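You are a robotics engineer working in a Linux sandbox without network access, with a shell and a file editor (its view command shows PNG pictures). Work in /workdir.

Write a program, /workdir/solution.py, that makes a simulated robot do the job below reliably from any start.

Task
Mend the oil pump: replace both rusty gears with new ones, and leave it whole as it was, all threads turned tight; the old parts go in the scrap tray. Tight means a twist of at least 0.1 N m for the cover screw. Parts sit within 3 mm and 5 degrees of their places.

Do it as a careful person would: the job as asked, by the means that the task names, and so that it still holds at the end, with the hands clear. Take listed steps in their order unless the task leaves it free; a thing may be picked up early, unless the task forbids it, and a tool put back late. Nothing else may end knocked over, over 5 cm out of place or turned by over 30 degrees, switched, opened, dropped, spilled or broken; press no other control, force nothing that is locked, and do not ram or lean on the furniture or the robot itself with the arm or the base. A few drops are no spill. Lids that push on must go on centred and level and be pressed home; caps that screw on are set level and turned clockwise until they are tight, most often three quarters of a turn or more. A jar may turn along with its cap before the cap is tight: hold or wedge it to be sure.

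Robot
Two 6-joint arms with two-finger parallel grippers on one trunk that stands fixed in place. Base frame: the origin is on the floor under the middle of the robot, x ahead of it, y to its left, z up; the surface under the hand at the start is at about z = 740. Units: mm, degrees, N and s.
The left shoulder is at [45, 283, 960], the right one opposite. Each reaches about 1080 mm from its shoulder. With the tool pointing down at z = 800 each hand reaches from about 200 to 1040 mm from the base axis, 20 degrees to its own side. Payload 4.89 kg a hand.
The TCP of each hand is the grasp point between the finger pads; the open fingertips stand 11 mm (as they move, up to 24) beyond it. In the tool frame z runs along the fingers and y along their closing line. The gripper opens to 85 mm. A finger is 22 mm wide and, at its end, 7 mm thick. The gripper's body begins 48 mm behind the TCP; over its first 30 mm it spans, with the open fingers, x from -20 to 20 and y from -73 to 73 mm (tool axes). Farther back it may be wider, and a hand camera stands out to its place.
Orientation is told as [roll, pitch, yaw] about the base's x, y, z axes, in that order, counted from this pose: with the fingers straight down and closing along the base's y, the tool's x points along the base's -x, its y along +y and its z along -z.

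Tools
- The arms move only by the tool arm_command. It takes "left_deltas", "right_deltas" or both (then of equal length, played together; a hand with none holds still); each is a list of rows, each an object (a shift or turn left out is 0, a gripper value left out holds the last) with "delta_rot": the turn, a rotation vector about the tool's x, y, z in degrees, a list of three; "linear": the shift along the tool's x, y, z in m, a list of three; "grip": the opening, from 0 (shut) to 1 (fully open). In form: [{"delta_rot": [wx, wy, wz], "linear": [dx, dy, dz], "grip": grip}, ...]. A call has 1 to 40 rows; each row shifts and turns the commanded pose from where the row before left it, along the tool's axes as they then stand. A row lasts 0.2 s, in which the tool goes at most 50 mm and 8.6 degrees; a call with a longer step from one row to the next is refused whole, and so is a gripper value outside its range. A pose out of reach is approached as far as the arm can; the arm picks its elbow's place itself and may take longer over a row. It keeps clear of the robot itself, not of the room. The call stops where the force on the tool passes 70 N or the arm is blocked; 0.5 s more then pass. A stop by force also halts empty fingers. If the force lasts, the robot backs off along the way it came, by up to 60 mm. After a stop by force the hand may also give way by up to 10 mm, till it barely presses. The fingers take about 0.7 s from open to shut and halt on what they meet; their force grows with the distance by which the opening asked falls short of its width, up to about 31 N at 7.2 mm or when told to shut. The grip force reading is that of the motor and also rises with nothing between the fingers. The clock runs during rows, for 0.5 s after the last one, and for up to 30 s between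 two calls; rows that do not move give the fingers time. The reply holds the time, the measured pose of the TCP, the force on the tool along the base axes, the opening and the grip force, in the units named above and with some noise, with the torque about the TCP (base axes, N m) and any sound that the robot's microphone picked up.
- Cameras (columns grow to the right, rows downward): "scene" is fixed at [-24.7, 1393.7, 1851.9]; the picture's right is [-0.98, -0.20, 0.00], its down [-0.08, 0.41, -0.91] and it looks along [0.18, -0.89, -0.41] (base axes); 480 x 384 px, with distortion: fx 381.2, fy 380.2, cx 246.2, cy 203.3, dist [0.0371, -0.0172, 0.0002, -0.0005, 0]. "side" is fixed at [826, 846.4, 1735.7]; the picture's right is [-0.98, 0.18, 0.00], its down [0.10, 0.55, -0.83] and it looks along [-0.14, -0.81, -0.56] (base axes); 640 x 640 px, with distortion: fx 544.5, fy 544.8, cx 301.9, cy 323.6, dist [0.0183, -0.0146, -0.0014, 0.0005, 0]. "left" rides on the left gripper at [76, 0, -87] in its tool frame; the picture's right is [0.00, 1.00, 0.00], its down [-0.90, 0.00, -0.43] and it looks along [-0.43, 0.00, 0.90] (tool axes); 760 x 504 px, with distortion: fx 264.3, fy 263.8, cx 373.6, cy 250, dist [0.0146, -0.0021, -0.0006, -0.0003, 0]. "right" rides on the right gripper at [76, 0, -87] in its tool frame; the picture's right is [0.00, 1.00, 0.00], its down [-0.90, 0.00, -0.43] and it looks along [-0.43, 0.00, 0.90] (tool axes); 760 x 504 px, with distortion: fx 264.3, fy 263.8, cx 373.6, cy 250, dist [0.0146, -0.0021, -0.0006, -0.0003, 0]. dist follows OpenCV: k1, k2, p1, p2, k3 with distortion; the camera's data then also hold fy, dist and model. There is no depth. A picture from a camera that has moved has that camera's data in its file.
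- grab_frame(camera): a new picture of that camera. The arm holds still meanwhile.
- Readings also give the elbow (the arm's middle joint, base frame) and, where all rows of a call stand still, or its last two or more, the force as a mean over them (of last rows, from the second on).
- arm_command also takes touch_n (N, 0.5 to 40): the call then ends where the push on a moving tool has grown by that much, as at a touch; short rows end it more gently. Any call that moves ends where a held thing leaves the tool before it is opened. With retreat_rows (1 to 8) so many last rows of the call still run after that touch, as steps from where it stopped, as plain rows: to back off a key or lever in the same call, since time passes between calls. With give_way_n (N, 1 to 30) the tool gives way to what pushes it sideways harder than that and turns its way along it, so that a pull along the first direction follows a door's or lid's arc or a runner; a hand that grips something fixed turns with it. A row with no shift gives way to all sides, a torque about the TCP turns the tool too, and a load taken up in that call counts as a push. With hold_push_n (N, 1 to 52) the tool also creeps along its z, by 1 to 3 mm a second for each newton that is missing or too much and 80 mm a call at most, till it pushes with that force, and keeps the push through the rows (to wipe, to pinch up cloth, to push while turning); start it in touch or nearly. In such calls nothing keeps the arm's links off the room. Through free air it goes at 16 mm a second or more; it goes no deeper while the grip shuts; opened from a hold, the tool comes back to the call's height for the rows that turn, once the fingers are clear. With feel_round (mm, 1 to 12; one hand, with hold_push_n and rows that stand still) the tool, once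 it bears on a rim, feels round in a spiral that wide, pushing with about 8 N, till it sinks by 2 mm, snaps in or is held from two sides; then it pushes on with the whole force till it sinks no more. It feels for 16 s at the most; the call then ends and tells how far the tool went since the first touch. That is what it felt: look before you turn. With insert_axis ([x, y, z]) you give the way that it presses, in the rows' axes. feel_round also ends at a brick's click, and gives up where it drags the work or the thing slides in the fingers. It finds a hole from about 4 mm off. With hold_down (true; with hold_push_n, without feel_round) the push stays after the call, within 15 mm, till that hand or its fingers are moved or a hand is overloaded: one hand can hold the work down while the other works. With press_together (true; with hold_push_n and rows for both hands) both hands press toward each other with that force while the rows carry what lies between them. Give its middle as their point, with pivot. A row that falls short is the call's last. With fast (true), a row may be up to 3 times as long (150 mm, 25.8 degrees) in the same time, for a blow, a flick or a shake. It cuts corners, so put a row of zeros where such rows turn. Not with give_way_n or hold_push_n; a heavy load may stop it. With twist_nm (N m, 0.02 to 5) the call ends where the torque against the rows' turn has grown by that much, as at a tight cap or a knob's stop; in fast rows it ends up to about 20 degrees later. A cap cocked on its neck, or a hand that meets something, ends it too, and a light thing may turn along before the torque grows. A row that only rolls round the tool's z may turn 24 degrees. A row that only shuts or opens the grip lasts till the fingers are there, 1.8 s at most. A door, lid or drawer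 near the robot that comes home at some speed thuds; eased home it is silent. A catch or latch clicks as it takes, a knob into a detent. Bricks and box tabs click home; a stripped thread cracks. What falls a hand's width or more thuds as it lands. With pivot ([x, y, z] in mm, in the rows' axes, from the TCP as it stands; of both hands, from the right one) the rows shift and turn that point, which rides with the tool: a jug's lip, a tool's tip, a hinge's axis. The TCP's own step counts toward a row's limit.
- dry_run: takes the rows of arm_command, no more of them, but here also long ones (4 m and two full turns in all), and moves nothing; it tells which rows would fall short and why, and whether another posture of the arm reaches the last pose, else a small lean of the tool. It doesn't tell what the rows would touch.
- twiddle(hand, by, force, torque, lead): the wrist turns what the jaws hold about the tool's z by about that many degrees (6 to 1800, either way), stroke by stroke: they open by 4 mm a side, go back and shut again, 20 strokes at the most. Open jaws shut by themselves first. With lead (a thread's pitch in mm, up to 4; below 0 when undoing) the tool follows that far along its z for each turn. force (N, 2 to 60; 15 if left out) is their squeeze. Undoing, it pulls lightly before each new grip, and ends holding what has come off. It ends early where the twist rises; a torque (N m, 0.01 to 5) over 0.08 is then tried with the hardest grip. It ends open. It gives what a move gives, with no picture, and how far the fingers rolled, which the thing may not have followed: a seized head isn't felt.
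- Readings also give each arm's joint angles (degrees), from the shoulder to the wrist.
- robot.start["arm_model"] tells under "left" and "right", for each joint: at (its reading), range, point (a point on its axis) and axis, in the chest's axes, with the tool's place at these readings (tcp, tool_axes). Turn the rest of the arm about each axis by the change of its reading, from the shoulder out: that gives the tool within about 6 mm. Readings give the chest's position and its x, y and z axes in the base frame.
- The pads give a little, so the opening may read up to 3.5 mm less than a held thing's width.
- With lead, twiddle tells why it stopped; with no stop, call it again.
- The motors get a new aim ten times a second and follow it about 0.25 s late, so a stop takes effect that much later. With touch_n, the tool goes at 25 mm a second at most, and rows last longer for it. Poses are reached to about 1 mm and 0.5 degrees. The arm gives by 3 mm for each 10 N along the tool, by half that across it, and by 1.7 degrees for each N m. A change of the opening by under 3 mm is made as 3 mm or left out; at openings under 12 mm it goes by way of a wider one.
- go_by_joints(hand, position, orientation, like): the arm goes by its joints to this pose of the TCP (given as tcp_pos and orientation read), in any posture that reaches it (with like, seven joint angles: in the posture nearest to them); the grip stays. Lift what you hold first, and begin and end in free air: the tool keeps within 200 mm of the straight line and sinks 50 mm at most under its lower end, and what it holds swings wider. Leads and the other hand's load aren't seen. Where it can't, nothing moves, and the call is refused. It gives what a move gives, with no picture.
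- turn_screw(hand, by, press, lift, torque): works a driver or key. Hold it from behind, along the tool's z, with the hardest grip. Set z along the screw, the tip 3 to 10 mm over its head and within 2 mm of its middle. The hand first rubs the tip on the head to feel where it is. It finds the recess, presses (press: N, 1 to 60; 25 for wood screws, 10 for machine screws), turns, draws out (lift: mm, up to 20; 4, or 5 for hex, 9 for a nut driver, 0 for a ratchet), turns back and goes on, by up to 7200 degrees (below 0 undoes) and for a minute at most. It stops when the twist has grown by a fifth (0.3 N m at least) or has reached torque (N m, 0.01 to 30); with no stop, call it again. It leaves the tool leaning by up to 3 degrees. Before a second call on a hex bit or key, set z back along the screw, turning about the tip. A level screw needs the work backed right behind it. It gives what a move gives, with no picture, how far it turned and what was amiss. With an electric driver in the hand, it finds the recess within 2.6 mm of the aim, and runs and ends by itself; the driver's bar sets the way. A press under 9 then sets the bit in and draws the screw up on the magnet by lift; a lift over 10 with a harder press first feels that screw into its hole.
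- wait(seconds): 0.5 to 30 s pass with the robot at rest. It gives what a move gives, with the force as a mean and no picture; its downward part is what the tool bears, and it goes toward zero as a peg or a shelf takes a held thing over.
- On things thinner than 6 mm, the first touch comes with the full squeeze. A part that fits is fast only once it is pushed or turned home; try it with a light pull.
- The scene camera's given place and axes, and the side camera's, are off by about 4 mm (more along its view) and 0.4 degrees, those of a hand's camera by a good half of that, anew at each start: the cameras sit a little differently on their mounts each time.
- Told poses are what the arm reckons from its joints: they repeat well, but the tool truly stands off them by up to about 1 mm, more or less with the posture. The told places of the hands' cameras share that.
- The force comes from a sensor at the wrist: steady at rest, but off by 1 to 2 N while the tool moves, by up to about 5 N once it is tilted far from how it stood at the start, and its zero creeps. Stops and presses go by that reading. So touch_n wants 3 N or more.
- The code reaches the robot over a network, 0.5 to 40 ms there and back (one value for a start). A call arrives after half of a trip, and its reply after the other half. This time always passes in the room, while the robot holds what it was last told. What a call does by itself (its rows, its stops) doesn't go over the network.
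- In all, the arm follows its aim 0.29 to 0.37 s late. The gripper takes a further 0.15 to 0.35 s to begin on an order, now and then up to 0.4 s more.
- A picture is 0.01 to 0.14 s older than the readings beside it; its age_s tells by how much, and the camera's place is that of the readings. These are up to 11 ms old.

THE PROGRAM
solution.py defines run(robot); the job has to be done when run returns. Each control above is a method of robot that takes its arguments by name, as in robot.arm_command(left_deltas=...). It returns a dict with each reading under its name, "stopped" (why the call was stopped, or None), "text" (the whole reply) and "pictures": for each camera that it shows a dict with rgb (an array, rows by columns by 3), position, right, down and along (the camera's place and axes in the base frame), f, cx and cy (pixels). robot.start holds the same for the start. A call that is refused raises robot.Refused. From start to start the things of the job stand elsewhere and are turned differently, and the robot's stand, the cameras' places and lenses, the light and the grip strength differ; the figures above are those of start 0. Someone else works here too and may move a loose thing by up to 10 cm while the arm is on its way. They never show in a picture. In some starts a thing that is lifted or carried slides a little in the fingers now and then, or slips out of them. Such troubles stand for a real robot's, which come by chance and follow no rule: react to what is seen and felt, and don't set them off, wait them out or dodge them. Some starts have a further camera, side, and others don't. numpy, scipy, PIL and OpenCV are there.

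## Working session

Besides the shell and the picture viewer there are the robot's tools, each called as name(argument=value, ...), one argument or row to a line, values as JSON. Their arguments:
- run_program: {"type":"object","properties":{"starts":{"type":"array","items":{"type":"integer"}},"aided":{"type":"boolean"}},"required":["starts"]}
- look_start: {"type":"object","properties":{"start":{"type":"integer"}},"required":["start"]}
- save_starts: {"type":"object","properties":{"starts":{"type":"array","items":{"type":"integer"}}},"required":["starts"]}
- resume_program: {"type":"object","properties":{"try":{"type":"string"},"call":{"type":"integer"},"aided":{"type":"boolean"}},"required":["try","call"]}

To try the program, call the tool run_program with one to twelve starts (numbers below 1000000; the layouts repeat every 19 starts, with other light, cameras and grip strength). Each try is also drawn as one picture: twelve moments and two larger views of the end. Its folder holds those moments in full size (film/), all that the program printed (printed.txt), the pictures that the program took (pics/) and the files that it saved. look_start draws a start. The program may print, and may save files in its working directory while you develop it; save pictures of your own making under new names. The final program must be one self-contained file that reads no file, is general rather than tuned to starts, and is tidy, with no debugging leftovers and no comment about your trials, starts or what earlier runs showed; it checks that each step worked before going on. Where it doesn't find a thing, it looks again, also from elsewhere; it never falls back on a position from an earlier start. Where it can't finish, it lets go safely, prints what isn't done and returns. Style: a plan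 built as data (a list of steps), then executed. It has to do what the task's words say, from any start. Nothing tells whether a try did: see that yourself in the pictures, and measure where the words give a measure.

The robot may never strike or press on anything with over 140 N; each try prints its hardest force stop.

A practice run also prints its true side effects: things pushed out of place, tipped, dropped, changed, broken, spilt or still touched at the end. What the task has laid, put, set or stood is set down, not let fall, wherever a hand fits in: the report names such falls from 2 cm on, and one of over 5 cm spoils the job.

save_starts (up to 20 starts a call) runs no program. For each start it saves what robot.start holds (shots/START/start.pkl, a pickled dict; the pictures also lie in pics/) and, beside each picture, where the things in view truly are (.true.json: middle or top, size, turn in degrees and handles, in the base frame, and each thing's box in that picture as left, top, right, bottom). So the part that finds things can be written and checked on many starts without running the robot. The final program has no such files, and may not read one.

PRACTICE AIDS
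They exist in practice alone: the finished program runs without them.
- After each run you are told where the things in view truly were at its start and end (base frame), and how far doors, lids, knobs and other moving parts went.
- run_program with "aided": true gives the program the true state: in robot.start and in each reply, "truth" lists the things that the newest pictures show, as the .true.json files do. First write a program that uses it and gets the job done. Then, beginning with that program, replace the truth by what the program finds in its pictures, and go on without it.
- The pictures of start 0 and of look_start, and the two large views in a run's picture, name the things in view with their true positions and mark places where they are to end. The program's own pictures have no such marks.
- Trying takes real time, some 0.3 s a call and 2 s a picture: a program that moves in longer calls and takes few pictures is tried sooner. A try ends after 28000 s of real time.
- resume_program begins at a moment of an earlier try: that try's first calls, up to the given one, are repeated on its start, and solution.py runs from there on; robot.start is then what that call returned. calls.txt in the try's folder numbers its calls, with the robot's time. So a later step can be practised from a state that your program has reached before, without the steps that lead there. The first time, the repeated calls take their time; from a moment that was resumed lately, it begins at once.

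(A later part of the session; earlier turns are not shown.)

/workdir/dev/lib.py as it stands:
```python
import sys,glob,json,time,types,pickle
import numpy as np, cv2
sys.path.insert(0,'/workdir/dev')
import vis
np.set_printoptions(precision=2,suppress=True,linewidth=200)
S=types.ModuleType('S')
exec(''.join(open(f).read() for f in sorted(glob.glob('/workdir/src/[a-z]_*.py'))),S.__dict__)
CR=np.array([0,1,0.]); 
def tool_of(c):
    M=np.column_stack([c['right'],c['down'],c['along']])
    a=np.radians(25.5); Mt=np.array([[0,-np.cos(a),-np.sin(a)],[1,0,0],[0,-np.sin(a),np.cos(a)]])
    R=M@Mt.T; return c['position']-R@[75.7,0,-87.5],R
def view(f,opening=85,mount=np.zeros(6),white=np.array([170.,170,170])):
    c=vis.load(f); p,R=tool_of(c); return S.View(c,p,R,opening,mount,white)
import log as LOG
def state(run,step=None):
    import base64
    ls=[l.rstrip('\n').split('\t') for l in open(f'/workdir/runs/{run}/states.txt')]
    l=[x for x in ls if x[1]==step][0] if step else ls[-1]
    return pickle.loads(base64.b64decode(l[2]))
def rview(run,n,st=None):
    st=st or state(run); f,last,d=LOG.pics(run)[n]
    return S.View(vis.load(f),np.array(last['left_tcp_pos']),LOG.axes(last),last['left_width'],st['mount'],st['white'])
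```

```bash
cd /workdir; cut -f1,2 runs/048_start614/states.txt | head -40; cat runs/048_start614/printed.txt | head -30; cat dev/hook.py
```

```text
0	find the pump
10	take up the screwdriver
37	undo screw 1
63	undo screw 2
92	undo screw 3
119	take the cover off
148	find the scrap tray
154	scrap rusty gear 1
160	part the hands
160	raise the left hand
161	scrap rusty gear 1
175	part the hands
175	raise the left hand
176	loosen the hold on the screwdriver
176	part the hands
176	scrap rusty gear 1
177	part the hands
177	raise the left hand
178	loosen the hold on the screwdriver
178	part the hands
178	scrap rusty gear 1
179	part the hands
179	raise the left hand
180	loosen the hold on the screwdriver
180	part the hands
180	scrap rusty gear 1
181	part the hands
181	raise the left hand
182	loosen the hold on the screwdriver
182	part the hands
182	scrap rusty gear 1
183	part the hands
183	raise the left hand
184	loosen the hold on the screwdriver
184	part the hands
184	put the part back
189	put the screwdriver down
205	draw the hands back
scrap rusty gear 1: a rusty gear slipped out of the left hand
   at call 160 t 486
scrap rusty gear 1: the left hand fell short
   at call 175 t 508
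scrap rusty gear 1: the left hand fell short
   at call 177 t 510
scrap rusty gear 1: the left hand fell short
   at call 179 t 512
scrap rusty gear 1: the left hand fell short
   at call 181 t 514
scrap rusty gear 1: the left hand fell short
   at call 183 t 516
Not done: scrap rusty gear 1, scrap rusty gear 2, fit new gear 1, fit new gear 2, put the cover on, start screw 1, start screw 2, start screw 3, tighten screw 1, tighten screw 2, tighten screw 3, put the screwdriver back, draw the hands back
calls 206 real 980 s

# ---- development harness
import json as _json, pickle as _pickle, time as _time, base64 as _b64, traceback as _tb, sys as _sys
np.set_printoptions(precision=2, suppress=True, linewidth=200)
class _Spy:
    def __init__(s, robot):
        s._r, s.start, s.Refused, s.n, s.log, s.step = robot, robot.start, robot.Refused, _FIRST, open('log.jsonl', 'w'), ''
    def __getattr__(s, name):
        f = getattr(s._r, name)
        def call(**kw):
            s.n += 1
            r = f(**kw)
            fr = _sys._getframe(1); chain = []
            while fr and fr.f_code.co_name not in ('do_step', '_do', 'run'):
                chain.append('%s:%d' % (fr.f_code.co_name, fr.f_lineno)); fr = fr.f_back
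            d = {k: v for k, v in r.items() if k not in ('pictures', 'text', 'truth') and not k.startswith('chest')}
            d['truth'] = [(t['name'], t['centre'], t['yaw'], t['tilt']) for t in r.get('truth', []) if 'centre' in t and 'yaw' in t and any(w in t['name'] for w in ('gear', 'cover', 'driver', 'tray', 'block'))]
            d.update(n=s.n, call=name, step=s.step, where=chain[::-1], text=[l for l in r.get('text', '').split('\n') if not l.startswith(('left', 'right', 'chest', 't:'))])
            s.log.write(_json.dumps(d, default=lambda o: np.asarray(o).tolist()) + '\n'); s.log.flush()
            return r
        return call
def _state(job):
    d = {k: v for k, v in job.__dict__.items() if k not in ('robot', 'arms', 'left', 'right', 'view', 'bare_pump')}
    d = {k: (('Hold', v.__dict__) if isinstance(v, Hold) else v) for k, v in d.items()}
    d['_arms'] = [(a.taken, a.least) for a in (job.left, job.right)]
    return _b64.b64encode(_pickle.dumps(d)).decode()
_do = do_step
def do_step(job, what, *rest):
    job.robot.step = what; n0 = job.robot.n
    open('states.txt', 'a').write('%d\t%s\t%s\n' % (n0, what, _state(job)))
    bad = _do(job, what, *rest)
    if bad: print('   at call %d t %.0f' % (job.robot.n, job.arms.reading['t'])); note('TROUBLE', what, str(bad))
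    return bad
def note(*a):
    open('notes.txt', 'a').write('%d ' % _spy.n + ' '.join(('%.2f' % x if isinstance(x, float) else str(x)) for x in a) + '\n')
def _wrap(name):
    f = globals()[name]
    def g(*a, **k):
        r = f(*a, **k); note(name, *(r if isinstance(r, tuple) else (r,))); return r
    globals()[name] = g
for _n in _WATCH: _wrap(_n)
_feel = Stroker.feel
def _f(s):
    _feel(s); note('feel z', s.height, 'screw', s.screw[:2], 'tip', s.tip, 'F', s.arm.force, 'twist', s.arm.twist, 'w', s.arm.width, (s.job.arms.reading['stopped'] or '')[:30])
Stroker.feel = _f
_run, _init = run, Job.__init__
def _i(s, robot):
    _init(s, robot)
    if _STATE:
        for k, v in _pickle.loads(_b64.b64decode(_STATE)).items():
            if isinstance(v, tuple) and isinstance(v[0], str) and v[0] == 'Hold':
                h = Hold.__new__(Hold); h.__dict__.update(v[1]); v = h
            setattr(s, k, v)
        (s.left.taken, s.left.least), (s.right.taken, s.right.least) = s.__dict__.pop('_arms')
Job.__init__ = _i
def run(robot):
    global _spy
    _spy = _Spy(robot); t0 = _time.time()
    names = [p[0] for p in PLAN]
    PLAN[:] = PLAN[:names.index(_TO) + 1 if _TO else None]
    def once(i):
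        step = PLAN[i]
        def skip(job, *a): PLAN[i] = step
        return (step[0], skip)
    for i in range(names.index(_FROM) if _FROM else 0): PLAN[i] = once(i)
    try: _run(_spy)
    except Exception: _tb.print_exc(file=_sys.stdout)
    print('calls %d real %.0f s' % (_spy.n, _time.time() - t0))
```

```bash
cd /workdir; python3 dev/build.py from 048_start614 161
```

```text
resume 048_start614 call 161
UNDEFINED x in top
UNDEFINED i in top
unused reach in calibrate
unused heads in misses
```

resume_program(
  try="048_start614",
  call=161,
  aided=true,
)

```text
start 614: the program ran to its end; ended at 1064 s after 244 calls; force stops 0; side effects: none; picture: runs/050_start614/film.png
truly, at the start (base frame, mm): new gear middle [1036.0, 99.0, 768.0], turned -174.0 degrees; new gear middle [712.0, 86.0, 768.0], turned -16.0 degrees; pump cover middle [725.0, -38.0, 810.0], turned -135.0 degrees; cover screw middle [738.0, 7.0, 800.0], turned -135.0 degrees; cover screw middle [770.0, -26.0, 800.0], turned -135.0 degrees; cover screw middle [697.0, -66.0, 800.0], turned -135.0 degrees; scrap tray top [552.0, -132.0, 744.0], turned -127.0 degrees; scrap tray middle [552.0, -132.0, 755.0], turned -127.0 degrees; leaflet middle [908.0, -142.0, 873.0], turned -136.0 degrees; stubby screwdriver middle [802.0, 181.0, 756.0], turned -133.0 degrees
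truly, at the end (base frame, mm): new gear middle [717.0, -46.0, 784.0], turned -155.0 degrees; new gear middle [739.0, -25.0, 784.0], turned 9.0 degrees; pump cover middle [725.0, -38.0, 810.0], turned -136.0 degrees; cover screw middle [738.0, 7.0, 800.0], turned 88.0 degrees; cover screw middle [770.0, -26.0, 800.0], turned -16.0 degrees; cover screw middle [697.0, -66.0, 800.0], turned 69.0 degrees; rusty gear middle [527.0, -111.0, 772.0], turned 72.0 degrees; rusty gear middle [584.0, -143.0, 761.0], turned -38.0 degrees; scrap tray top [552.0, -132.0, 744.0], turned -127.0 degrees; stubby screwdriver middle [804.0, 180.0, 756.0], turned -134.0 degrees; screw block middle [832.0, 125.0, 747.0], turned -138.0 degrees; gear block middle [869.0, 44.0, 755.0], turned -148.0 degrees; precombustion cup middle [940.0, 333.0, 749.0], turned -75.0 degrees; scrap tray middle [552.0, -132.0, 755.0], turned -127.0 degrees; precombustion cup middle [995.0, 373.0, 749.0], turned -155.0 degrees; leaflet middle [908.0, -142.0, 873.0], turned -136.0 degrees
The pump is mended.
calls 405 real 1164 s
```

View /workdir/runs/050_start614/film.png

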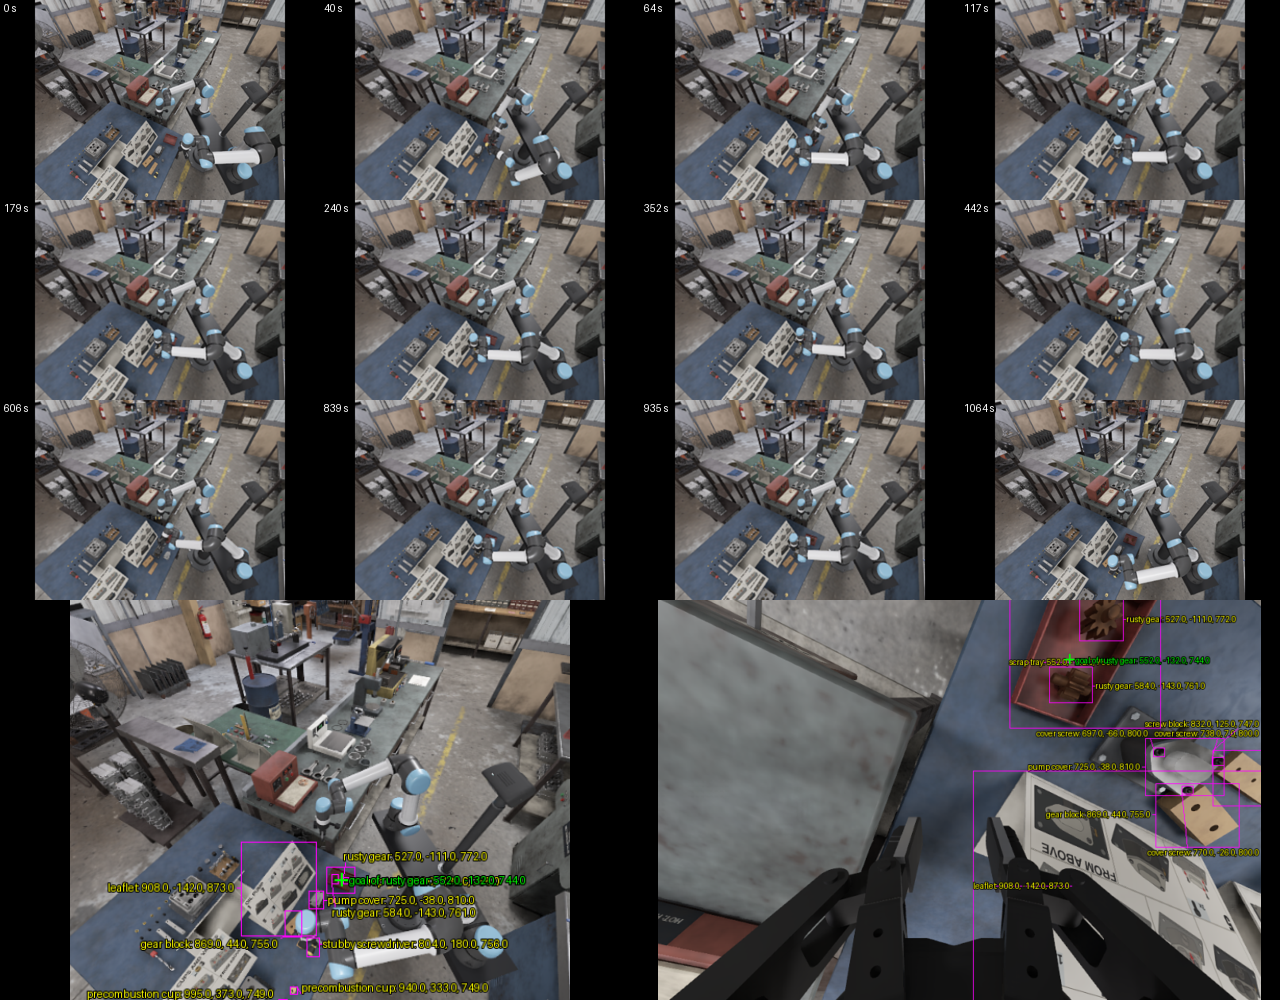

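```bash
cd /workdir; python3 dev/log.py 050_start614 161 200 | cut -c1-210
```

```text
162 488 pick_up_old_gear>travel [739.8 -24.5 878.4] [ 0  0 45] F [0.1 0.3 0.6] w 26.0 5.5 
163    pic rap_gear>pick_up_old_gear>look
      # measure_gear 0.00 None
      # measure_gear 0.00 None
      # measure_gear 0.70523053 (([717.45, -46.41, 798. ]), np.float32(-8.878906))
164 492 aim>travel [ 579.3 -160.   913. ] [  0   0 -45] F [0.7 0.4 0.9] w 26.0 5.5 
165    pic _scrap>find_the_tray>seek>look
      # find_tray 0.9678294 (([ 552.36, -132.17, 770. ]), (53.0))
      # count_scrap 0
166 494 aim>travel [754.8 -65.4 913.1] [  0   0 -45] F [-0.2  0.3  0.4] w 26.0 5.5 
167    pic gear>find_stray_gear>seek>look
      # find_fallen_gear 0.72058696 (([740.19, -21.92, 815.5 ]), (-33.11823017859508))
168 495 aim>travel [768.2 -49.4 912.5] [  0   0 -45] F [ 0.2 -0.3  0.5] w 26.0 5.5 
169    pic gear>find_stray_gear>seek>look
      # find_fallen_gear 0.64990455 (([741.12, -20.92, 815.5 ]), (-48.84434031901263))
170 497 fish_up>travel [741.4 -21.4 888.4] [  0   0 -49] F [0.  0.1 0.8] w 56.0 5.5 
171 500 fish_up>pick>approach [741.4 -21.2 831.6] [  0   0 -49] F [0.2 0.8 2.2] w 56.0 5.5 old[-1.1 -1.5 28.6]y-111t26 old[ -2.5 -34.7  47.6]y-117t0 stopped in row 13 (left hand): the force on the tool changed 
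172 501 pick>approach [741.2 -21.3 835. ] [  0   0 -49] F [0.1 0.1 0.1] w 56.0 5.5 old[-1.1 -1.4 32. ]y-111t26 
173 503 pick_up_old_gear>fish_up>pick>take [740.1 -23.2 837.6] [  0   0 -49] F [-3.9 -2.6  4.3] w 26.5 5.5 old[ 0.3  0.2 34.6]y-120t14 
174 505 fish_up>lift [741.8 -18.8 893.1] [  0   0 -49] F [-0.1  0.5 -1.5] w 12.0 5.5 old[-0.9  0.6 44.1]y-127t3 
175 509 hover>travel [ 528.3 -110.   881.2] [  0   0 150] F [ 0.3  0.3 -0.3] w 11.5 5.5 old[-1.5  0.  47.2]y71t2 
176    pic p_gear>find_the_tray>seek>look
      # find_tray 0.9023539 (([ 553.16, -132.97, 770. ]), (53.0))
177 513 scrap_gear>set_down>approach [ 528.8 -111.1  817.9] [  0   0 150] F [ 0.   0.1 -0.5] w 11.5 5.5 old[-2.   0.2 44.9]y72t0 stopped in row 14 (left hand): the force on the tool changed by as much as was as
178 514 set_down>approach [ 528.3 -112.   822.6] [  0   0 150] F [-0.1  0.4 -1. ] w 11.5 5.5 old[-2.4  0.5 45.6]y72t0 
179 516 scrap_gear>set_down>lower [ 528.8 -112.1  816.9] [  0   0 150] F [-0.1  0.5  0.9] w 11.5 5.5 old[-2.   0.2 44.9]y72t0 stopped in row 7 (left hand): the force on the tool changed by as much as was asked;
180 517 scrap_gear>set_down>open [ 528.8 -112.2  816.9] [  0   0 150] F [0.  0.4 0.9] w 35.2 5.5 old[-2.1  0.1 44.9]y72t0 
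181 518 scrap_gear>set_down [ 528.8 -111.1  856.5] [  0   0 150] F [-0.3  0.5  0.1] w 35.2 5.5 
182 521 aim>travel [ 581.4 -161.   913. ] [  0   0 -45] F [-0.1  0.7  0.1] w 35.2 5.5 
183    pic _scrap>find_the_tray>seek>look
      # find_tray 0.9695989 (([ 552.56, -132.37, 770. ]), (53.0))
      # count_scrap 1
184 524 pick_up_old_gear>travel [718.2 -46.1 878.4] [ 0  0 45] F [-0.1  0.3  1.1] w 26.5 5.5 
185    pic rap_gear>pick_up_old_gear>look
      # measure_gear 0.6783667 (([717.45, -46.16, 798. ]), np.float32(-9.201834))
186 527 pick_up_old_gear>pick>approach [717.8 -46.2 823.7] [ 0  0 45] F [0.  0.3 1.2] w 26.5 5.5 old[ 0.4  0.8 39.7]y-117t0 
187 528 ap_gear>pick_up_old_gear>pick>take [717.8 -46.3 823.7] [ 0  0 45] F [0.1 0.4 1.2] w 12.0 5.5 old[ 0.4  0.9 39.7]y-117t0 
188 531 scrap_gear>pick_up_old_gear [718.9 -46.1 848.2] [ 0  0 45] F [-0.2  0.4 -1.1] w 12.0 5.5 old[ 0.6  0.8 40.2]y-117t0 
189 533 hover>travel [ 584.2 -141.9  866.4] [ 0 30 53] F [2.6 1.2 0. ] w 12.0 5.5 old[ 0.4 -0.  39.9]y-107t30 
190    pic p_gear>find_the_tray>seek>look
      # find_tray 0.52514434 (([ 551.96, -132.97, 770. ]), (53.0))
191 536 scrap_gear>set_down>approach [ 583.3 -143.2  830. ] [ 0 30 53] F [ 2.6  1.1 -0.6] w 12.0 5.5 old[-0.3  0.6 40.3]y-107t30 
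192 541 scrap_gear>set_down>lower [ 584.7 -142.3  805.7] [ 0 30 53] F [2.9 1.4 0.2] w 12.0 5.5 old[ 0.3  0.9 40.1]y-107t30 stopped in row 22 (left hand): the force on the tool changed by as much as was asked; t
193 542 scrap_gear>set_down>open [ 584.7 -142.2  805.6] [ 0 30 53] F [2.7 1.5 0.3] w 36.0 5.5 old[-21.2   0.3  39.3]y-38t90 
194 544 scrap_gear>set_down [ 583.6 -142.5  890.5] [ 0 30 53] F [2.8 1.4 0. ] w 36.0 5.5 
195 546 aim>travel [ 580.  -161.2  913. ] [  0   0 -45] F [0.  0.4 0.3] w 36.0 5.5 
196    pic _scrap>find_the_tray>seek>look
      # find_tray 0.96864444 (([ 552.56, -132.37, 770. ]), (53.0))
      # count_scrap 2
197 548 aim>travel [756.  -67.9 893.5] [  0   0 -45] F [-0.2 -0.1  0.7] w 36.0 5.5 
198    pic fit_gear>look_at>look
      # measure_gear 0.00 None
      # measure_gear 0.00 None
199 550 aim>travel [800.4  44.  914.1] [  0   0 -45] F [-0.2  0.2  0.4] w 36.0 5.5 
200    pic ek>seek>sightings>look_at>look
      # measure_gear 0.7948201 (([712.01, 86.1 , 782. ]), np.float32(-15.793604))
```

```bash
cd /workdir; sed -i 's/        if not do_step(job,.fit %d.%i,fit_gear,i): return True/        job.again=k>0\n&/' dev/x_ondrop.py; grep -n "again" -B2 -A3 dev/x_ondrop.py; python3 dev/build.py from 048_start505 "fit new gear 1" exp dev/x_ondrop.py; echo "_WHICH=[0,1,5]" >> solution.py
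```

```text
11-def _fit(job,i):
12-    for k in range(4):
13:        job.again=k>0
14-        if not do_step(job,'fit %d'%i,fit_gear,i): return True
15-        raise_left_hand(job)
16-def _out(job,i):
resume 048_start505 call 185
UNDEFINED x in top
UNDEFINED i in top
unused reach in calibrate
unused heads in misses
UNDEFINED _WHICH in run
```

resume_program(
  try="048_start505",
  call=185,
  aided=true,
)

```text
start 505: the program ran to its end; ended at 1037 s after 279 calls; force stops 0; side effects: pump driver is still touched; picture: runs/051_start505/film.png
truly, at the start (base frame, mm): new gear middle [719.0, 66.0, 768.0], turned -166.0 degrees; new gear middle [1043.0, 87.0, 768.0], turned -140.0 degrees; pump cover middle [761.0, -74.0, 810.0], turned -135.0 degrees; cover screw middle [773.0, -29.0, 800.0], turned -135.0 degrees; cover screw middle [805.0, -62.0, 800.0], turned -135.0 degrees; cover screw middle [733.0, -102.0, 800.0], turned -135.0 degrees; scrap tray top [574.0, -191.0, 744.0], turned -161.0 degrees; scrap tray middle [574.0, -191.0, 755.0], turned -161.0 degrees; leaflet middle [911.0, -205.0, 873.0], turned -132.0 degrees; stubby screwdriver middle [863.0, 177.0, 756.0], turned -115.0 degrees; screw block middle [864.0, 68.0, 747.0], turned -139.0 degrees
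truly, at the end (base frame, mm): new gear middle [753.0, -82.0, 784.0], turned -82.0 degrees; new gear middle [775.0, -60.0, 784.0], turned -62.0 degrees; pump cover middle [668.0, -10.0, 752.0], turned -135.0 degrees; cover screw middle [680.0, 34.0, 750.0], turned 36.0 degrees; cover screw middle [713.0, 2.0, 750.0], turned 117.0 degrees; cover screw middle [639.0, -38.0, 750.0], turned 115.0 degrees; rusty gear middle [571.0, -165.0, 761.0], turned -76.0 degrees; rusty gear middle [590.0, -223.0, 761.0], turned -81.0 degrees; scrap tray top [574.0, -191.0, 744.0], turned -161.0 degrees; stubby screwdriver middle [671.0, -362.0, 983.0], turned 153.0 degrees; leaflet middle [911.0, -205.0, 873.0], turned -132.0 degrees; gear block middle [911.0, 20.0, 755.0], turned -135.0 degrees; screw block middle [864.0, 68.0, 747.0], turned -139.0 degrees; scrap tray middle [574.0, -191.0, 755.0], turned -161.0 degrees
dropped (0, 0, 50) 198 [([-17.0, -0.0, 2.0], 41), ([-313.0, 86.0, -30.0], 0)]
fit 0: dropped
   at call 198 t 550
  ->  True 243 [([-117.0, -113.0, -41.0], 90), ([-19.0, -0.0, -14.0], 0)]
dropped (-8, -14, 58) 267 [([-117.0, -113.0, -41.0], 90), ([-18.0, 2.0, 5.0], 11)]
fit 0: dropped
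   at call 267 t 678
  ->  True 304 [([-117.0, -113.0, -41.0], 90), ([-19.0, -0.0, -14.0], 0)]
dropped (4, -4, 31) 371 [([9.0, 1.0, 5.0], 27), ([-20.0, 0.0, -14.0], 0)]
fit 1: dropped
   at call 371 t 868
  ->  True 464 [([12.0, 0.0, -14.0], 0), ([-20.0, 0.0, -14.0], 0)]
```

```bash
cd /workdir; python3 dev/build.py final; awk 'length>120' solution.py | wc -l; wc -l solution.py; grep -n "open(\"\|pickle\|truth\|_spy\|start [0-9]" solution.py; cp solution.py final_v3.py; rm -rf src_v7; cp -r src src_v7
```

```text
UNDEFINED x in top
UNDEFINED i in top
unused reach in calibrate
unused heads in misses
0
1527 solution.py
```

run_program(
  starts=[700,701,702,703,704,705,706,707,708,709,710,711],
)

```text
start 700: the program ran to its end; ended at 1006 s after 374 calls; force stops 0; side effects: none; picture: runs/052_start700/film.png
truly, at the start (base frame, mm): new gear middle [912.0, 52.0, 768.0], turned 24.0 degrees; new gear middle [772.0, 151.0, 768.0], turned -136.0 degrees; pump cover middle [796.0, 33.0, 810.0], turned -135.0 degrees; cover screw middle [808.0, 77.0, 800.0], turned -135.0 degrees; cover screw middle [841.0, 45.0, 800.0], turned -135.0 degrees; cover screw middle [768.0, 4.0, 800.0], turned -135.0 degrees; scrap tray top [695.0, -86.0, 744.0], turned -133.0 degrees; scrap tray middle [695.0, -86.0, 755.0], turned -133.0 degrees; leaflet middle [939.0, -128.0, 873.0], turned -136.0 degrees
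truly, at the end (base frame, mm): new gear middle [788.0, 25.0, 784.0], turned 63.0 degrees; new gear middle [810.0, 46.0, 784.0], turned -99.0 degrees; pump cover middle [797.0, 32.0, 810.0], turned -135.0 degrees; cover screw middle [808.0, 77.0, 800.0], turned -9.0 degrees; cover screw middle [841.0, 45.0, 800.0], turned 79.0 degrees; cover screw middle [768.0, 4.0, 800.0], turned 75.0 degrees; rusty gear middle [673.0, -56.0, 761.0], turned 138.0 degrees; rusty gear middle [728.0, -103.0, 761.0], turned -45.0 degrees; scrap tray top [695.0, -86.0, 744.0], turned -133.0 degrees; stubby screwdriver middle [872.0, 274.0, 756.0], turned -155.0 degrees; screw block middle [933.0, 223.0, 747.0], turned -131.0 degrees; precombustion cup middle [1011.0, 404.0, 749.0], turned -75.0 degrees; gear block middle [985.0, 133.0, 755.0], turned -129.0 degrees; scrap tray middle [695.0, -86.0, 755.0], turned -133.0 degrees; leaflet middle [939.0, -128.0, 873.0], turned -136.0 degrees; precombustion cup middle [1065.0, 443.0, 749.0], turned -155.0 degrees
The pump is mended.

start 701: the program ran to its end; ended at 1137 s after 452 calls; force stops 0; side effects: none; picture: runs/052_start701/film.png
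truly, at the start (base frame, mm): new gear middle [756.0, 63.0, 768.0], turned 125.0 degrees; new gear middle [829.0, 136.0, 768.0], turned -124.0 degrees; pump cover middle [867.0, 33.0, 810.0], turned -135.0 degrees; cover screw middle [879.0, 77.0, 800.0], turned -135.0 degrees; cover screw middle [911.0, 45.0, 800.0], turned -135.0 degrees; cover screw middle [839.0, 4.0, 800.0], turned -135.0 degrees; scrap tray top [684.0, -20.0, 744.0], turned -142.0 degrees; stubby screwdriver middle [915.0, 278.0, 756.0], turned -130.0 degrees; scrap tray middle [684.0, -20.0, 755.0], turned -142.0 degrees; screw block middle [945.0, 196.0, 747.0], turned -133.0 degrees
truly, at the end (base frame, mm): new gear middle [881.0, 46.0, 784.0], turned 153.0 degrees; new gear middle [859.0, 25.0, 784.0], turned -81.0 degrees; pump cover middle [867.0, 32.0, 810.0], turned -135.0 degrees; cover screw middle [879.0, 77.0, 800.0], turned 83.0 degrees; cover screw middle [911.0, 45.0, 800.0], turned -100.0 degrees; cover screw middle [839.0, 4.0, 800.0], turned 9.0 degrees; rusty gear middle [671.0, 3.0, 761.0], turned -54.0 degrees; rusty gear middle [708.0, -40.0, 761.0], turned -55.0 degrees; scrap tray top [684.0, -20.0, 744.0], turned -142.0 degrees; stubby screwdriver middle [919.0, 279.0, 756.0], turned -131.0 degrees; screw block middle [945.0, 196.0, 747.0], turned -133.0 degrees; precombustion cup middle [1081.0, 404.0, 749.0], turned -75.0 degrees; gear block middle [1041.0, 136.0, 755.0], turned -141.0 degrees; precombustion cup middle [1136.0, 443.0, 749.0], turned -155.0 degrees; scrap tray middle [684.0, -20.0, 755.0], turned -142.0 degrees; precombustion cup middle [1172.0, 496.0, 749.0], turned -100.0 degrees
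fit new gear 1: the left hand did not get hold of a new gear
The pump is mended.

start 702: the program ran to its end; ended at 1072 s after 397 calls; force stops 0; side effects: none; picture: runs/052_start702/film.png
truly, at the start (base frame, mm): new gear middle [811.0, 87.0, 768.0], turned -47.0 degrees; new gear middle [737.0, 61.0, 768.0], turned 136.0 degrees; pump cover middle [796.0, -38.0, 810.0], turned -135.0 degrees; cover screw middle [808.0, 7.0, 800.0], turned -135.0 degrees; cover screw middle [768.0, -66.0, 800.0], turned -135.0 degrees; scrap tray top [628.0, -64.0, 744.0], turned -143.0 degrees; scrap tray middle [628.0, -64.0, 755.0], turned -143.0 degrees; leaflet middle [894.0, -247.0, 873.0], turned -134.0 degrees; stubby screwdriver middle [878.0, 210.0, 756.0], turned -158.0 degrees
truly, at the end (base frame, mm): new gear middle [810.0, -24.0, 784.0], turned -26.0 degrees; new gear middle [788.0, -46.0, 784.0], turned 167.0 degrees; pump cover middle [796.0, -38.0, 810.0], turned -134.0 degrees; cover screw middle [808.0, 7.0, 800.0], turned 77.0 degrees; cover screw middle [841.0, -26.0, 800.0], turned 100.0 degrees; cover screw middle [768.0, -66.0, 800.0], turned -109.0 degrees; rusty gear middle [609.0, -29.0, 761.0], turned 139.0 degrees; rusty gear middle [650.0, -88.0, 761.0], turned -56.0 degrees; scrap tray top [628.0, -64.0, 744.0], turned -143.0 degrees; stubby screwdriver middle [880.0, 208.0, 756.0], turned -159.0 degrees; screw block middle [905.0, 130.0, 747.0], turned -138.0 degrees; leaflet middle [894.0, -247.0, 873.0], turned -134.0 degrees; precombustion cup middle [1011.0, 333.0, 749.0], turned -75.0 degrees; gear block middle [961.0, 61.0, 755.0], turned -125.0 degrees; precombustion cup middle [1065.0, 373.0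, 749.0], turned -155.0 degrees; scrap tray middle [628.0, -64.0, 755.0], turned -143.0 degrees
The pump is mended.

start 703: the program ran to its end; ended at 1022 s after 384 calls; force stops 0; side effects: none; picture: runs/052_start703/film.png
truly, at the start (base frame, mm): new gear middle [673.0, 69.0, 768.0], turned 162.0 degrees; new gear middle [1073.0, 182.0, 768.0], turned 25.0 degrees; pump cover middle [796.0, 33.0, 810.0], turned -135.0 degrees; cover screw middle [808.0, 77.0, 800.0], turned -135.0 degrees; cover screw middle [768.0, 4.0, 800.0], turned -135.0 degrees; scrap tray top [618.0, -89.0, 744.0], turned -163.0 degrees; scrap tray middle [618.0, -89.0, 755.0], turned -163.0 degrees; screw block middle [739.0, 163.0, 747.0], turned -142.0 degrees; stubby screwdriver middle [869.0, 265.0, 756.0], turned -140.0 degrees
truly, at the end (base frame, mm): new gear middle [810.0, 46.0, 784.0], turned -171.0 degrees; new gear middle [788.0, 24.0, 784.0], turned 28.0 degrees; pump cover middle [797.0, 32.0, 810.0], turned -135.0 degrees; cover screw middle [808.0, 77.0, 800.0], turned 82.0 degrees; cover screw middle [841.0, 45.0, 800.0], turned 3.0 degrees; cover screw middle [768.0, 4.0, 800.0], turned -1.0 degrees; rusty gear middle [612.0, -49.0, 761.0], turned 113.0 degrees; rusty gear middle [639.0, -119.0, 761.0], turned -73.0 degrees; scrap tray top [618.0, -89.0, 744.0], turned -163.0 degrees; stubby screwdriver middle [871.0, 263.0, 756.0], turned -143.0 degrees; gear block middle [950.0, 130.0, 755.0], turned -144.0 degrees; precombustion cup middle [1011.0, 404.0, 749.0], turned -75.0 degrees; scrap tray middle [618.0, -89.0, 755.0], turned -163.0 degrees; screw block middle [739.0, 163.0, 747.0], turned -142.0 degrees; precombustion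 cup middle [1065.0, 443.0, 749.0], turned -155.0 degrees; leaflet middle [943.0, -101.0, 873.0], turned -137.0 degrees
The pump is mended.

start 704: the program ran to its end; ended at 1161 s after 433 calls; force stops 0; side effects: none; picture: runs/052_start704/film.png
truly, at the start (base frame, mm): new gear middle [708.0, 43.0, 768.0], turned -159.0 degrees; new gear middle [978.0, 203.0, 768.0], turned 134.0 degrees; pump cover middle [761.0, -3.0, 810.0], turned -135.0 degrees; cover screw middle [773.0, 42.0, 800.0], turned -135.0 degrees; cover screw middle [805.0, 9.0, 800.0], turned -135.0 degrees; cover screw middle [733.0, -31.0, 800.0], turned -135.0 degrees; scrap tray top [631.0, -123.0, 744.0], turned -139.0 degrees; scrap tray middle [631.0, -123.0, 755.0], turned -139.0 degrees; leaflet middle [868.0, -171.0, 873.0], turned -136.0 degrees; stubby screwdriver middle [837.0, 207.0, 756.0], turned -137.0 degrees; screw block middle [870.0, 156.0, 747.0], turned -135.0 degrees
truly, at the end (base frame, mm): new gear middle [774.0, 11.0, 784.0], turned -135.0 degrees; new gear middle [753.0, -11.0, 784.0], turned 136.0 degrees; pump cover middle [761.0, -3.0, 810.0], turned -135.0 degrees; cover screw middle [773.0, 42.0, 800.0], turned 77.0 degrees; cover screw middle [805.0, 9.0, 800.0], turned -104.0 degrees; cover screw middle [733.0, -31.0, 800.0], turned -19.0 degrees; rusty gear middle [620.0, -96.0, 761.0], turned -84.0 degrees; rusty gear middle [659.0, -141.0, 761.0], turned -50.0 degrees; scrap tray top [631.0, -123.0, 744.0], turned -139.0 degrees; stubby screwdriver middle [839.0, 204.0, 756.0], turned -138.0 degrees; screw block middle [870.0, 156.0, 747.0], turned -135.0 degrees; gear block middle [923.0, 106.0, 755.0],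 turned -139.0 degrees; scrap tray middle [631.0, -123.0, 755.0], turned -139.0 degrees; leaflet middle [868.0, -171.0, 873.0], turned -136.0 degrees; precombustion cup middle [975.0, 369.0, 749.0], turned -75.0 degrees; precombustion cup middle [1030.0, 408.0, 749.0], turned -155.0 degrees
tighten screw 1: the screwdriver does not sit straight in the hand
The pump is mended.

start 705: the program ran to its end; ended at 991 s after 375 calls; force stops 0; side effects: none; picture: runs/052_start705/film.png
truly, at the start (base frame, mm): new gear middle [1023.0, 128.0, 768.0], turned 175.0 degrees; new gear middle [653.0, -22.0, 768.0], turned -53.0 degrees; pump cover middle [761.0, -73.0, 810.0], turned -135.0 degrees; cover screw middle [773.0, -29.0, 800.0], turned -135.0 degrees; cover screw middle [805.0, -61.0, 800.0], turned -135.0 degrees; cover screw middle [733.0, -102.0, 800.0], turned -135.0 degrees; scrap tray top [629.0, -159.0, 744.0], turned -152.0 degrees; scrap tray middle [629.0, -159.0, 755.0], turned -152.0 degrees; leaflet middle [890.0, -225.0, 873.0], turned -134.0 degrees; stubby screwdriver middle [746.0, 65.0, 756.0], turned -114.0 degrees
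truly, at the end (base frame, mm): new gear middle [753.0, -82.0, 784.0], turned -148.0 degrees; new gear middle [775.0, -60.0, 784.0], turned -28.0 degrees; pump cover middle [761.0, -74.0, 810.0], turned -135.0 degrees; cover screw middle [773.0, -29.0, 800.0], turned -17.0 degrees; cover screw middle [805.0, -61.0, 800.0], turned 72.0 degrees; cover screw middle [733.0, -102.0, 800.0], turned 82.0 degrees; rusty gear middle [619.0, -124.0, 761.0], turned 121.0 degrees; rusty gear middle [651.0, -182.0, 761.0], turned -63.0 degrees; scrap tray top [629.0, -159.0, 744.0], turned -152.0 degrees; stubby screwdriver middle [750.0, 64.0, 756.0], turned -115.0 degrees; screw block middle [875.0, 124.0, 747.0], turned -145.0 degrees; gear block middle [935.0, 50.0, 755.0], turned -134.0 degrees; scrap tray middle [629.0, -159.0, 755.0], turned -152.0 degrees; leaflet middle [890.0, -225.0, 873.0], turned -134.0 degrees; precombustion cup middle [975.0, 298.0, 749.0], turned -75.0 degrees; precombustion cup middle [1030.0, 337.0, 749.0], turned -155.0 degrees
The pump is mended.

start 706: the program ran to its end; ended at 1078 s after 400 calls; force stops 0; side effects: none; picture: runs/052_start706/film.png
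truly, at the start (base frame, mm): new gear middle [698.0, 86.0, 768.0], turned 46.0 degrees; new gear middle [889.0, 210.0, 768.0], turned 177.0 degrees; pump cover middle [725.0, -38.0, 810.0], turned -135.0 degrees; cover screw middle [738.0, 7.0, 800.0], turned -135.0 degrees; cover screw middle [770.0, -26.0, 800.0], turned -135.0 degrees; cover screw middle [697.0, -66.0, 800.0], turned -135.0 degrees; scrap tray top [538.0, -112.0, 744.0], turned -155.0 degrees; leaflet middle [848.0, -194.0, 873.0], turned -135.0 degrees; stubby screwdriver middle [730.0, 178.0, 756.0], turned -136.0 degrees; screw block middle [844.0, 155.0, 747.0], turned -132.0 degrees; scrap tray middle [538.0, -112.0, 755.0], turned -155.0 degrees; gear block middle [883.0, 81.0, 755.0], turned -134.0 degrees; precombustion cup middle [940.0, 333.0, 749.0], turned -75.0 degrees
truly, at the end (base frame, mm): new gear middle [739.0, -24.0, 784.0], turned 80.0 degrees; new gear middle [717.0, -46.0, 784.0], turned -153.0 degrees; pump cover middle [725.0, -37.0, 810.0], turned -135.0 degrees; cover screw middle [738.0, 7.0, 800.0], turned 74.0 degrees; cover screw middle [770.0, -26.0, 800.0], turned 2.0 degrees; cover screw middle [697.0, -66.0, 800.0], turned 68.0 degrees; rusty gear middle [533.0, -89.0, 761.0], turned -75.0 degrees; rusty gear middle [559.0, -137.0, 761.0], turned -65.0 degrees; scrap tray top [538.0, -112.0, 744.0], turned -155.0 degrees; stubby screwdriver middle [733.0, 177.0, 756.0], turned -138.0 degrees; screw block middle [844.0, 155.0, 747.0], turned -132.0 degrees; gear block middle [883.0, 81.0, 755.0], turned -134.0 degrees; leaflet middle [848.0, -194.0, 873.0], turned -135.0 degrees; scrap tray middle [538.0, -112.0, 755.0], turned -155.0 degrees; precombustion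 cup middle [940.0, 333.0, 749.0], turned -75.0 degrees; precombustion cup middle [995.0, 373.0, 749.0], turned -155.0 degrees
The pump is mended.

start 707: the program ran to its end; ended at 1020 s after 388 calls; force stops 0; side effects: none; picture: runs/052_start707/film.png
truly, at the start (base frame, mm): new gear middle [801.0, 155.0, 768.0], turned -60.0 degrees; new gear middle [720.0, 136.0, 768.0], turned -55.0 degrees; pump cover middle [796.0, 33.0, 810.0], turned -135.0 degrees; cover screw middle [808.0, 77.0, 800.0], turned -135.0 degrees; cover screw middle [841.0, 45.0, 800.0], turned -135.0 degrees; cover screw middle [768.0, 4.0, 800.0], turned -135.0 degrees; scrap tray top [607.0, -36.0, 744.0], turned -144.0 degrees; leaflet middle [956.0, -101.0, 873.0], turned -132.0 degrees; scrap tray middle [607.0, -36.0, 755.0], turned -144.0 degrees; rod heater timer middle [870.0, -694.0, 1050.0], turned to 0.0 degrees (shut 0.0, open 90.0); pin drawer middle [511.0, -624.0, 779.0], slid to 0.0 (shut 0.0, open 326.0)
truly, at the end (base frame, mm): new gear middle [810.0, 46.0, 784.0], turned -28.0 degrees; new gear middle [788.0, 25.0, 784.0], turned -45.0 degrees; pump cover middle [796.0, 33.0, 810.0], turned -135.0 degrees; cover screw middle [808.0, 77.0, 800.0], turned 6.0 degrees; cover screw middle [841.0, 45.0, 800.0], turned 85.0 degrees; cover screw middle [768.0, 4.0, 800.0], turned 75.0 degrees; rusty gear middle [592.0, -6.0, 761.0], turned 127.0 degrees; rusty gear middle [638.0, -56.0, 761.0], turned -51.0 degrees; scrap tray top [607.0, -36.0, 744.0], turned -144.0 degrees; stubby screwdriver middle [869.0, 282.0, 756.0], turned -136.0 degrees; screw block middle [899.0, 223.0, 747.0], turned -139.0 degrees; precombustion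 cup middle [1011.0, 404.0, 749.0], turned -75.0 degrees; gear block middle [979.0, 147.0, 755.0], turned -141.0 degrees; precombustion cup middle [1065.0, 443.0, 749.0], turned -155.0 degrees; scrap tray middle [607.0, -36.0, 755.0], turned -144.0 degrees; leaflet middle [956.0, -101.0, 873.0], turned -132.0 degrees
truly, parts that move: rod heater timer turns from 0 (shut) to 90 (open) degrees: 0 at the start, 0 to 0 on the way, 0 at the end; pin drawer slides from 0 (shut) to 326 (open) mm: 0 at the start, 0 to 0 on the way, 0 at the end
The pump is mended.

start 708: the program ran to its end; ended at 1066 s after 406 calls; force stops 0; side effects: none; picture: runs/052_start708/film.png
truly, at the start (base frame, mm): new gear middle [619.0, 39.0, 768.0], turned 138.0 degrees; new gear middle [710.0, 71.0, 768.0], turned 21.0 degrees; pump cover middle [725.0, -38.0, 810.0], turned -135.0 degrees; cover screw middle [738.0, 6.0, 800.0], turned -135.0 degrees; cover screw middle [770.0, -26.0, 800.0], turned -135.0 degrees; cover screw middle [697.0, -66.0, 800.0], turned -135.0 degrees; scrap tray top [524.0, -117.0, 744.0], turned -136.0 degrees; scrap tray middle [524.0, -117.0, 755.0], turned -136.0 degrees; leaflet middle [845.0, -193.0, 873.0], turned -137.0 degrees; stubby screwdriver middle [790.0, 175.0, 756.0], turned -129.0 degrees
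truly, at the end (base frame, mm): new gear middle [718.0, -46.0, 784.0], turned 172.0 degrees; new gear middle [739.0, -24.0, 784.0], turned 46.0 degrees; pump cover middle [726.0, -38.0, 810.0], turned -135.0 degrees; cover screw middle [738.0, 6.0, 800.0], turned 95.0 degrees; cover screw middle [770.0, -26.0, 800.0], turned 73.0 degrees; cover screw middle [697.0, -66.0, 800.0], turned 69.0 degrees; rusty gear middle [503.0, -88.0, 761.0], turned 138.0 degrees; rusty gear middle [554.0, -133.0, 761.0], turned -45.0 degrees; scrap tray top [524.0, -117.0, 744.0], turned -136.0 degrees; stubby screwdriver middle [791.0, 172.0, 756.0], turned -130.0 degrees; screw block middle [844.0, 131.0, 747.0], turned -138.0 degrees; gear block middle [890.0, 77.0, 755.0], turned -137.0 degrees; precombustion cup middle [940.0, 333.0, 749.0], turned -75.0 degrees; leaflet middle [845.0, -193.0, 873.0], turned -137.0 degrees; scrap tray middle [524.0, -117.0, 755.0], turned -136.0 degrees
fit new gear 1: a new gear slipped out of the left hand
tighten screw 2: the screw is not home
The pump is mended.

start 709: the program ran to its end; ended at 1044 s after 401 calls; force stops 0; side effects: none; picture: runs/052_start709/film.png
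truly, at the start (base frame, mm): new gear middle [1036.0, 99.0, 768.0], turned -174.0 degrees; new gear middle [712.0, 86.0, 768.0], turned -16.0 degrees; pump cover middle [725.0, -38.0, 810.0], turned -135.0 degrees; cover screw middle [738.0, 7.0, 800.0], turned -135.0 degrees; cover screw middle [770.0, -26.0, 800.0], turned -135.0 degrees; cover screw middle [697.0, -66.0, 800.0], turned -135.0 degrees; scrap tray top [552.0, -132.0, 744.0], turned -127.0 degrees; stubby screwdriver middle [802.0, 181.0, 756.0], turned -133.0 degrees; screw block middle [832.0, 125.0, 747.0], turned -138.0 degrees; scrap tray middle [552.0, -132.0, 755.0], turned -127.0 degrees; leaflet middle [908.0, -142.0, 873.0], turned -136.0 degrees; gear block middle [869.0, 44.0, 755.0], turned -148.0 degrees
truly, at the end (base frame, mm): new gear middle [717.0, -46.0, 784.0], turned -153.0 degrees; new gear middle [739.0, -24.0, 784.0], turned 9.0 degrees; pump cover middle [725.0, -38.0, 810.0], turned -135.0 degrees; cover screw middle [738.0, 7.0, 800.0], turned 88.0 degrees; cover screw middle [770.0, -26.0, 800.0], turned -17.0 degrees; cover screw middle [697.0, -66.0, 800.0], turned -22.0 degrees; rusty gear middle [532.0, -114.0, 761.0], turned -36.0 degrees; rusty gear middle [581.0, -146.0, 761.0], turned -39.0 degrees; scrap tray top [552.0, -132.0, 744.0], turned -127.0 degrees; stubby screwdriver middle [804.0, 180.0, 756.0], turned -135.0 degrees; screw block middle [832.0, 125.0, 747.0], turned -138.0 degrees; gear block middle [869.0, 44.0, 755.0], turned -148.0 degrees; precombustion cup middle [940.0, 333.0, 749.0], turned -75.0 degrees; scrap tray middle [552.0, -132.0, 755.0], turned -127.0 degrees; precombustion cup middle [995.0, 373.0, 749.0], turned -155.0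 degrees; leaflet middle [908.0, -142.0, 873.0], turned -136.0 degrees
start screw 2: the screwdriver has shifted in the hand
The pump is mended.

start 710: the program ran to its end; ended at 1009 s after 385 calls; force stops 0; side effects: none; picture: runs/052_start710/film.png
truly, at the start (base frame, mm): new gear middle [668.0, 114.0, 768.0], turned -10.0 degrees; new gear middle [596.0, -25.0, 768.0], turned -27.0 degrees; pump cover middle [725.0, -38.0, 810.0], turned -135.0 degrees; cover screw middle [738.0, 6.0, 800.0], turned -135.0 degrees; cover screw middle [770.0, -26.0, 800.0], turned -135.0 degrees; cover screw middle [697.0, -66.0, 800.0], turned -135.0 degrees; scrap tray top [561.0, -148.0, 744.0], turned -123.0 degrees; scrap tray middle [561.0, -148.0, 755.0], turned -123.0 degrees; stubby screwdriver middle [761.0, 168.0, 756.0], turned -118.0 degrees; leaflet middle [850.0, -213.0, 873.0], turned -133.0 degrees; screw block middle [830.0, 117.0, 747.0], turned -135.0 degrees; precombustion cup middle [940.0, 333.0, 749.0], turned -75.0 degrees; gear block middle [903.0, 73.0, 755.0], turned -143.0 degrees
truly, at the end (base frame, mm): new gear middle [718.0, -46.0, 784.0], turned 28.0 degrees; new gear middle [739.0, -25.0, 784.0], turned 10.0 degrees; pump cover middle [726.0, -39.0, 810.0], turned -135.0 degrees; cover screw middle [738.0, 6.0, 800.0], turned -105.0 degrees; cover screw middle [770.0, -26.0, 800.0], turned 74.0 degrees; cover screw middle [697.0, -66.0, 800.0], turned 91.0 degrees; rusty gear middle [532.0, -125.0, 761.0], turned 156.0 degrees; rusty gear middle [592.0, -160.0, 761.0], turned -33.0 degrees; scrap tray top [561.0, -148.0, 744.0], turned -123.0 degrees; stubby screwdriver middle [764.0, 167.0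, 756.0], turned -119.0 degrees; screw block middle [830.0, 117.0, 747.0], turned -135.0 degrees; gear block middle [903.0, 73.0, 755.0], turned -143.0 degrees; scrap tray middle [561.0, -148.0, 755.0], turned -123.0 degrees; leaflet middle [850.0, -213.0, 873.0], turned -133.0 degrees; precombustion cup middle [940.0, 333.0, 749.0], turned -75.0 degrees; precombustion cup middle [995.0, 372.0, 749.0], turned -155.0 degrees
The pump is mended.

start 711: the program ran to its end; ended at 1053 s after 387 calls; force stops 0; side effects: none; picture: runs/052_start711/film.png
truly, at the start (base frame, mm): new gear middle [729.0, 151.0, 768.0], turned 74.0 degrees; new gear middle [676.0, 122.0, 768.0], turned -141.0 degrees; pump cover middle [796.0, 33.0, 810.0], turned -135.0 degrees; cover screw middle [808.0, 77.0, 800.0], turned -135.0 degrees; cover screw middle [841.0, 45.0, 800.0], turned -135.0 degrees; cover screw middle [768.0, 4.0, 800.0], turned -135.0 degrees; scrap tray top [617.0, -78.0, 744.0], turned -149.0 degrees; scrap tray middle [617.0, -78.0, 755.0], turned -149.0 degrees
truly, at the end (base frame, mm): new gear middle [810.0, 46.0, 784.0], turned 80.0 degrees; new gear middle [788.0, 24.0, 784.0], turned -118.0 degrees; pump cover middle [796.0, 32.0, 810.0], turned -135.0 degrees; cover screw middle [808.0, 77.0, 800.0], turned 95.0 degrees; cover screw middle [841.0, 45.0, 800.0], turned 79.0 degrees; cover screw middle [768.0, 4.0, 800.0], turned 75.0 degrees; rusty gear middle [609.0, -54.0, 761.0], turned -58.0 degrees; rusty gear middle [646.0, -101.0, 761.0], turned -64.0 degrees; scrap tray top [617.0, -78.0, 744.0], turned -149.0 degrees; stubby screwdriver middle [822.0, 245.0, 756.0], turned -114.0 degrees; screw block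 middle [887.0, 187.0, 747.0], turned -135.0 degrees; gear block middle [978.0, 152.0, 755.0], turned -136.0 degrees; scrap tray middle [617.0, -78.0, 755.0], turned -149.0 degrees; leaflet middle [975.0, -93.0, 873.0], turned -137.0 degrees; precombustion cup middle [1065.0, 443.0, 749.0], turned -155.0 degrees; precombustion cup middle [1101.0, 495.0, 749.0], turned -100.0 degrees
The pump is mended.
```

```bash
cd /workdir; ls runs/052_start708; tail -30 runs/052_start708/calls.txt | cut -c1-300; cat dev/t_tight.py
```

```text
calls.txt
film
film.png
pics
printed.txt
solution.py
377 974.9 s arm_command
378 976.2 s arm_command
379 978.8 s arm_command
380 981.7 s arm_command
381 986.5 s arm_command
382 989.3 s arm_command
383 994.8 s arm_command
384 1000.2 s arm_command
385 1005.6 s arm_command
386 1011.1 s arm_command
387 1016.7 s arm_command
388 1022.1 s arm_command
389 1027.6 s arm_command
390 1029.0 s arm_command
391 1032.4 s arm_command
392 1036.3 s arm_command
393 1037.7 s arm_command
394 1039.3 s arm_command
395 1040.2 s arm_command
396 1043.4 s arm_command
397 1045.5 s arm_command
398 1046.9 s arm_command
399 1049.7 s arm_command
400 1053.8 s arm_command
401 1056.0 s arm_command
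402 1061.0 s arm_command
403 1062.3 s arm_command
404 1063.9 s arm_command
405 1063.9 s grab_frame
406 1065.9 s arm_command
import sys; sys.path.insert(0,'/workdir/dev')
from lib import *
for run in sorted(x.split('/')[-1] for p in sys.argv[1:] for x in glob.glob('/workdir/runs/'+p+'*')):
    L=LOG.load(run); out={}; snd=[]
    zero=np.zeros(3); prev=None
    for d in L:
        if 'left_tcp_pos' not in d: continue
        w=[x.split(':')[0] for x in d['where']]
        if 'lower' in w and prev: zero=np.array(prev['left_ft_torque'])
        prev=d
        for t in d['text']:
            if any(k in t for k in('crack','thud','click','heard','sound')): snd.append((d['n'],t[:50]))
        if d['step'].startswith('tighten') and ('stroke' in w or 'is_tight' in w):
            tw=-(np.array(d['left_ft_torque'])-zero)@LOG.axes(d)[:,2]
            o=out.setdefault(d['step'][-1],[])
            if tw>.08 or 'is_tight' in w: o.append('%.2f%s'%(tw,'*' if 'is_tight' in w else ''))
    st=state(run)
    print(run,' | '.join(' '.join(v) for v in out.values()),'z',st['screws'][:,2] if st['screws'] is not None else '',snd[:4])
```

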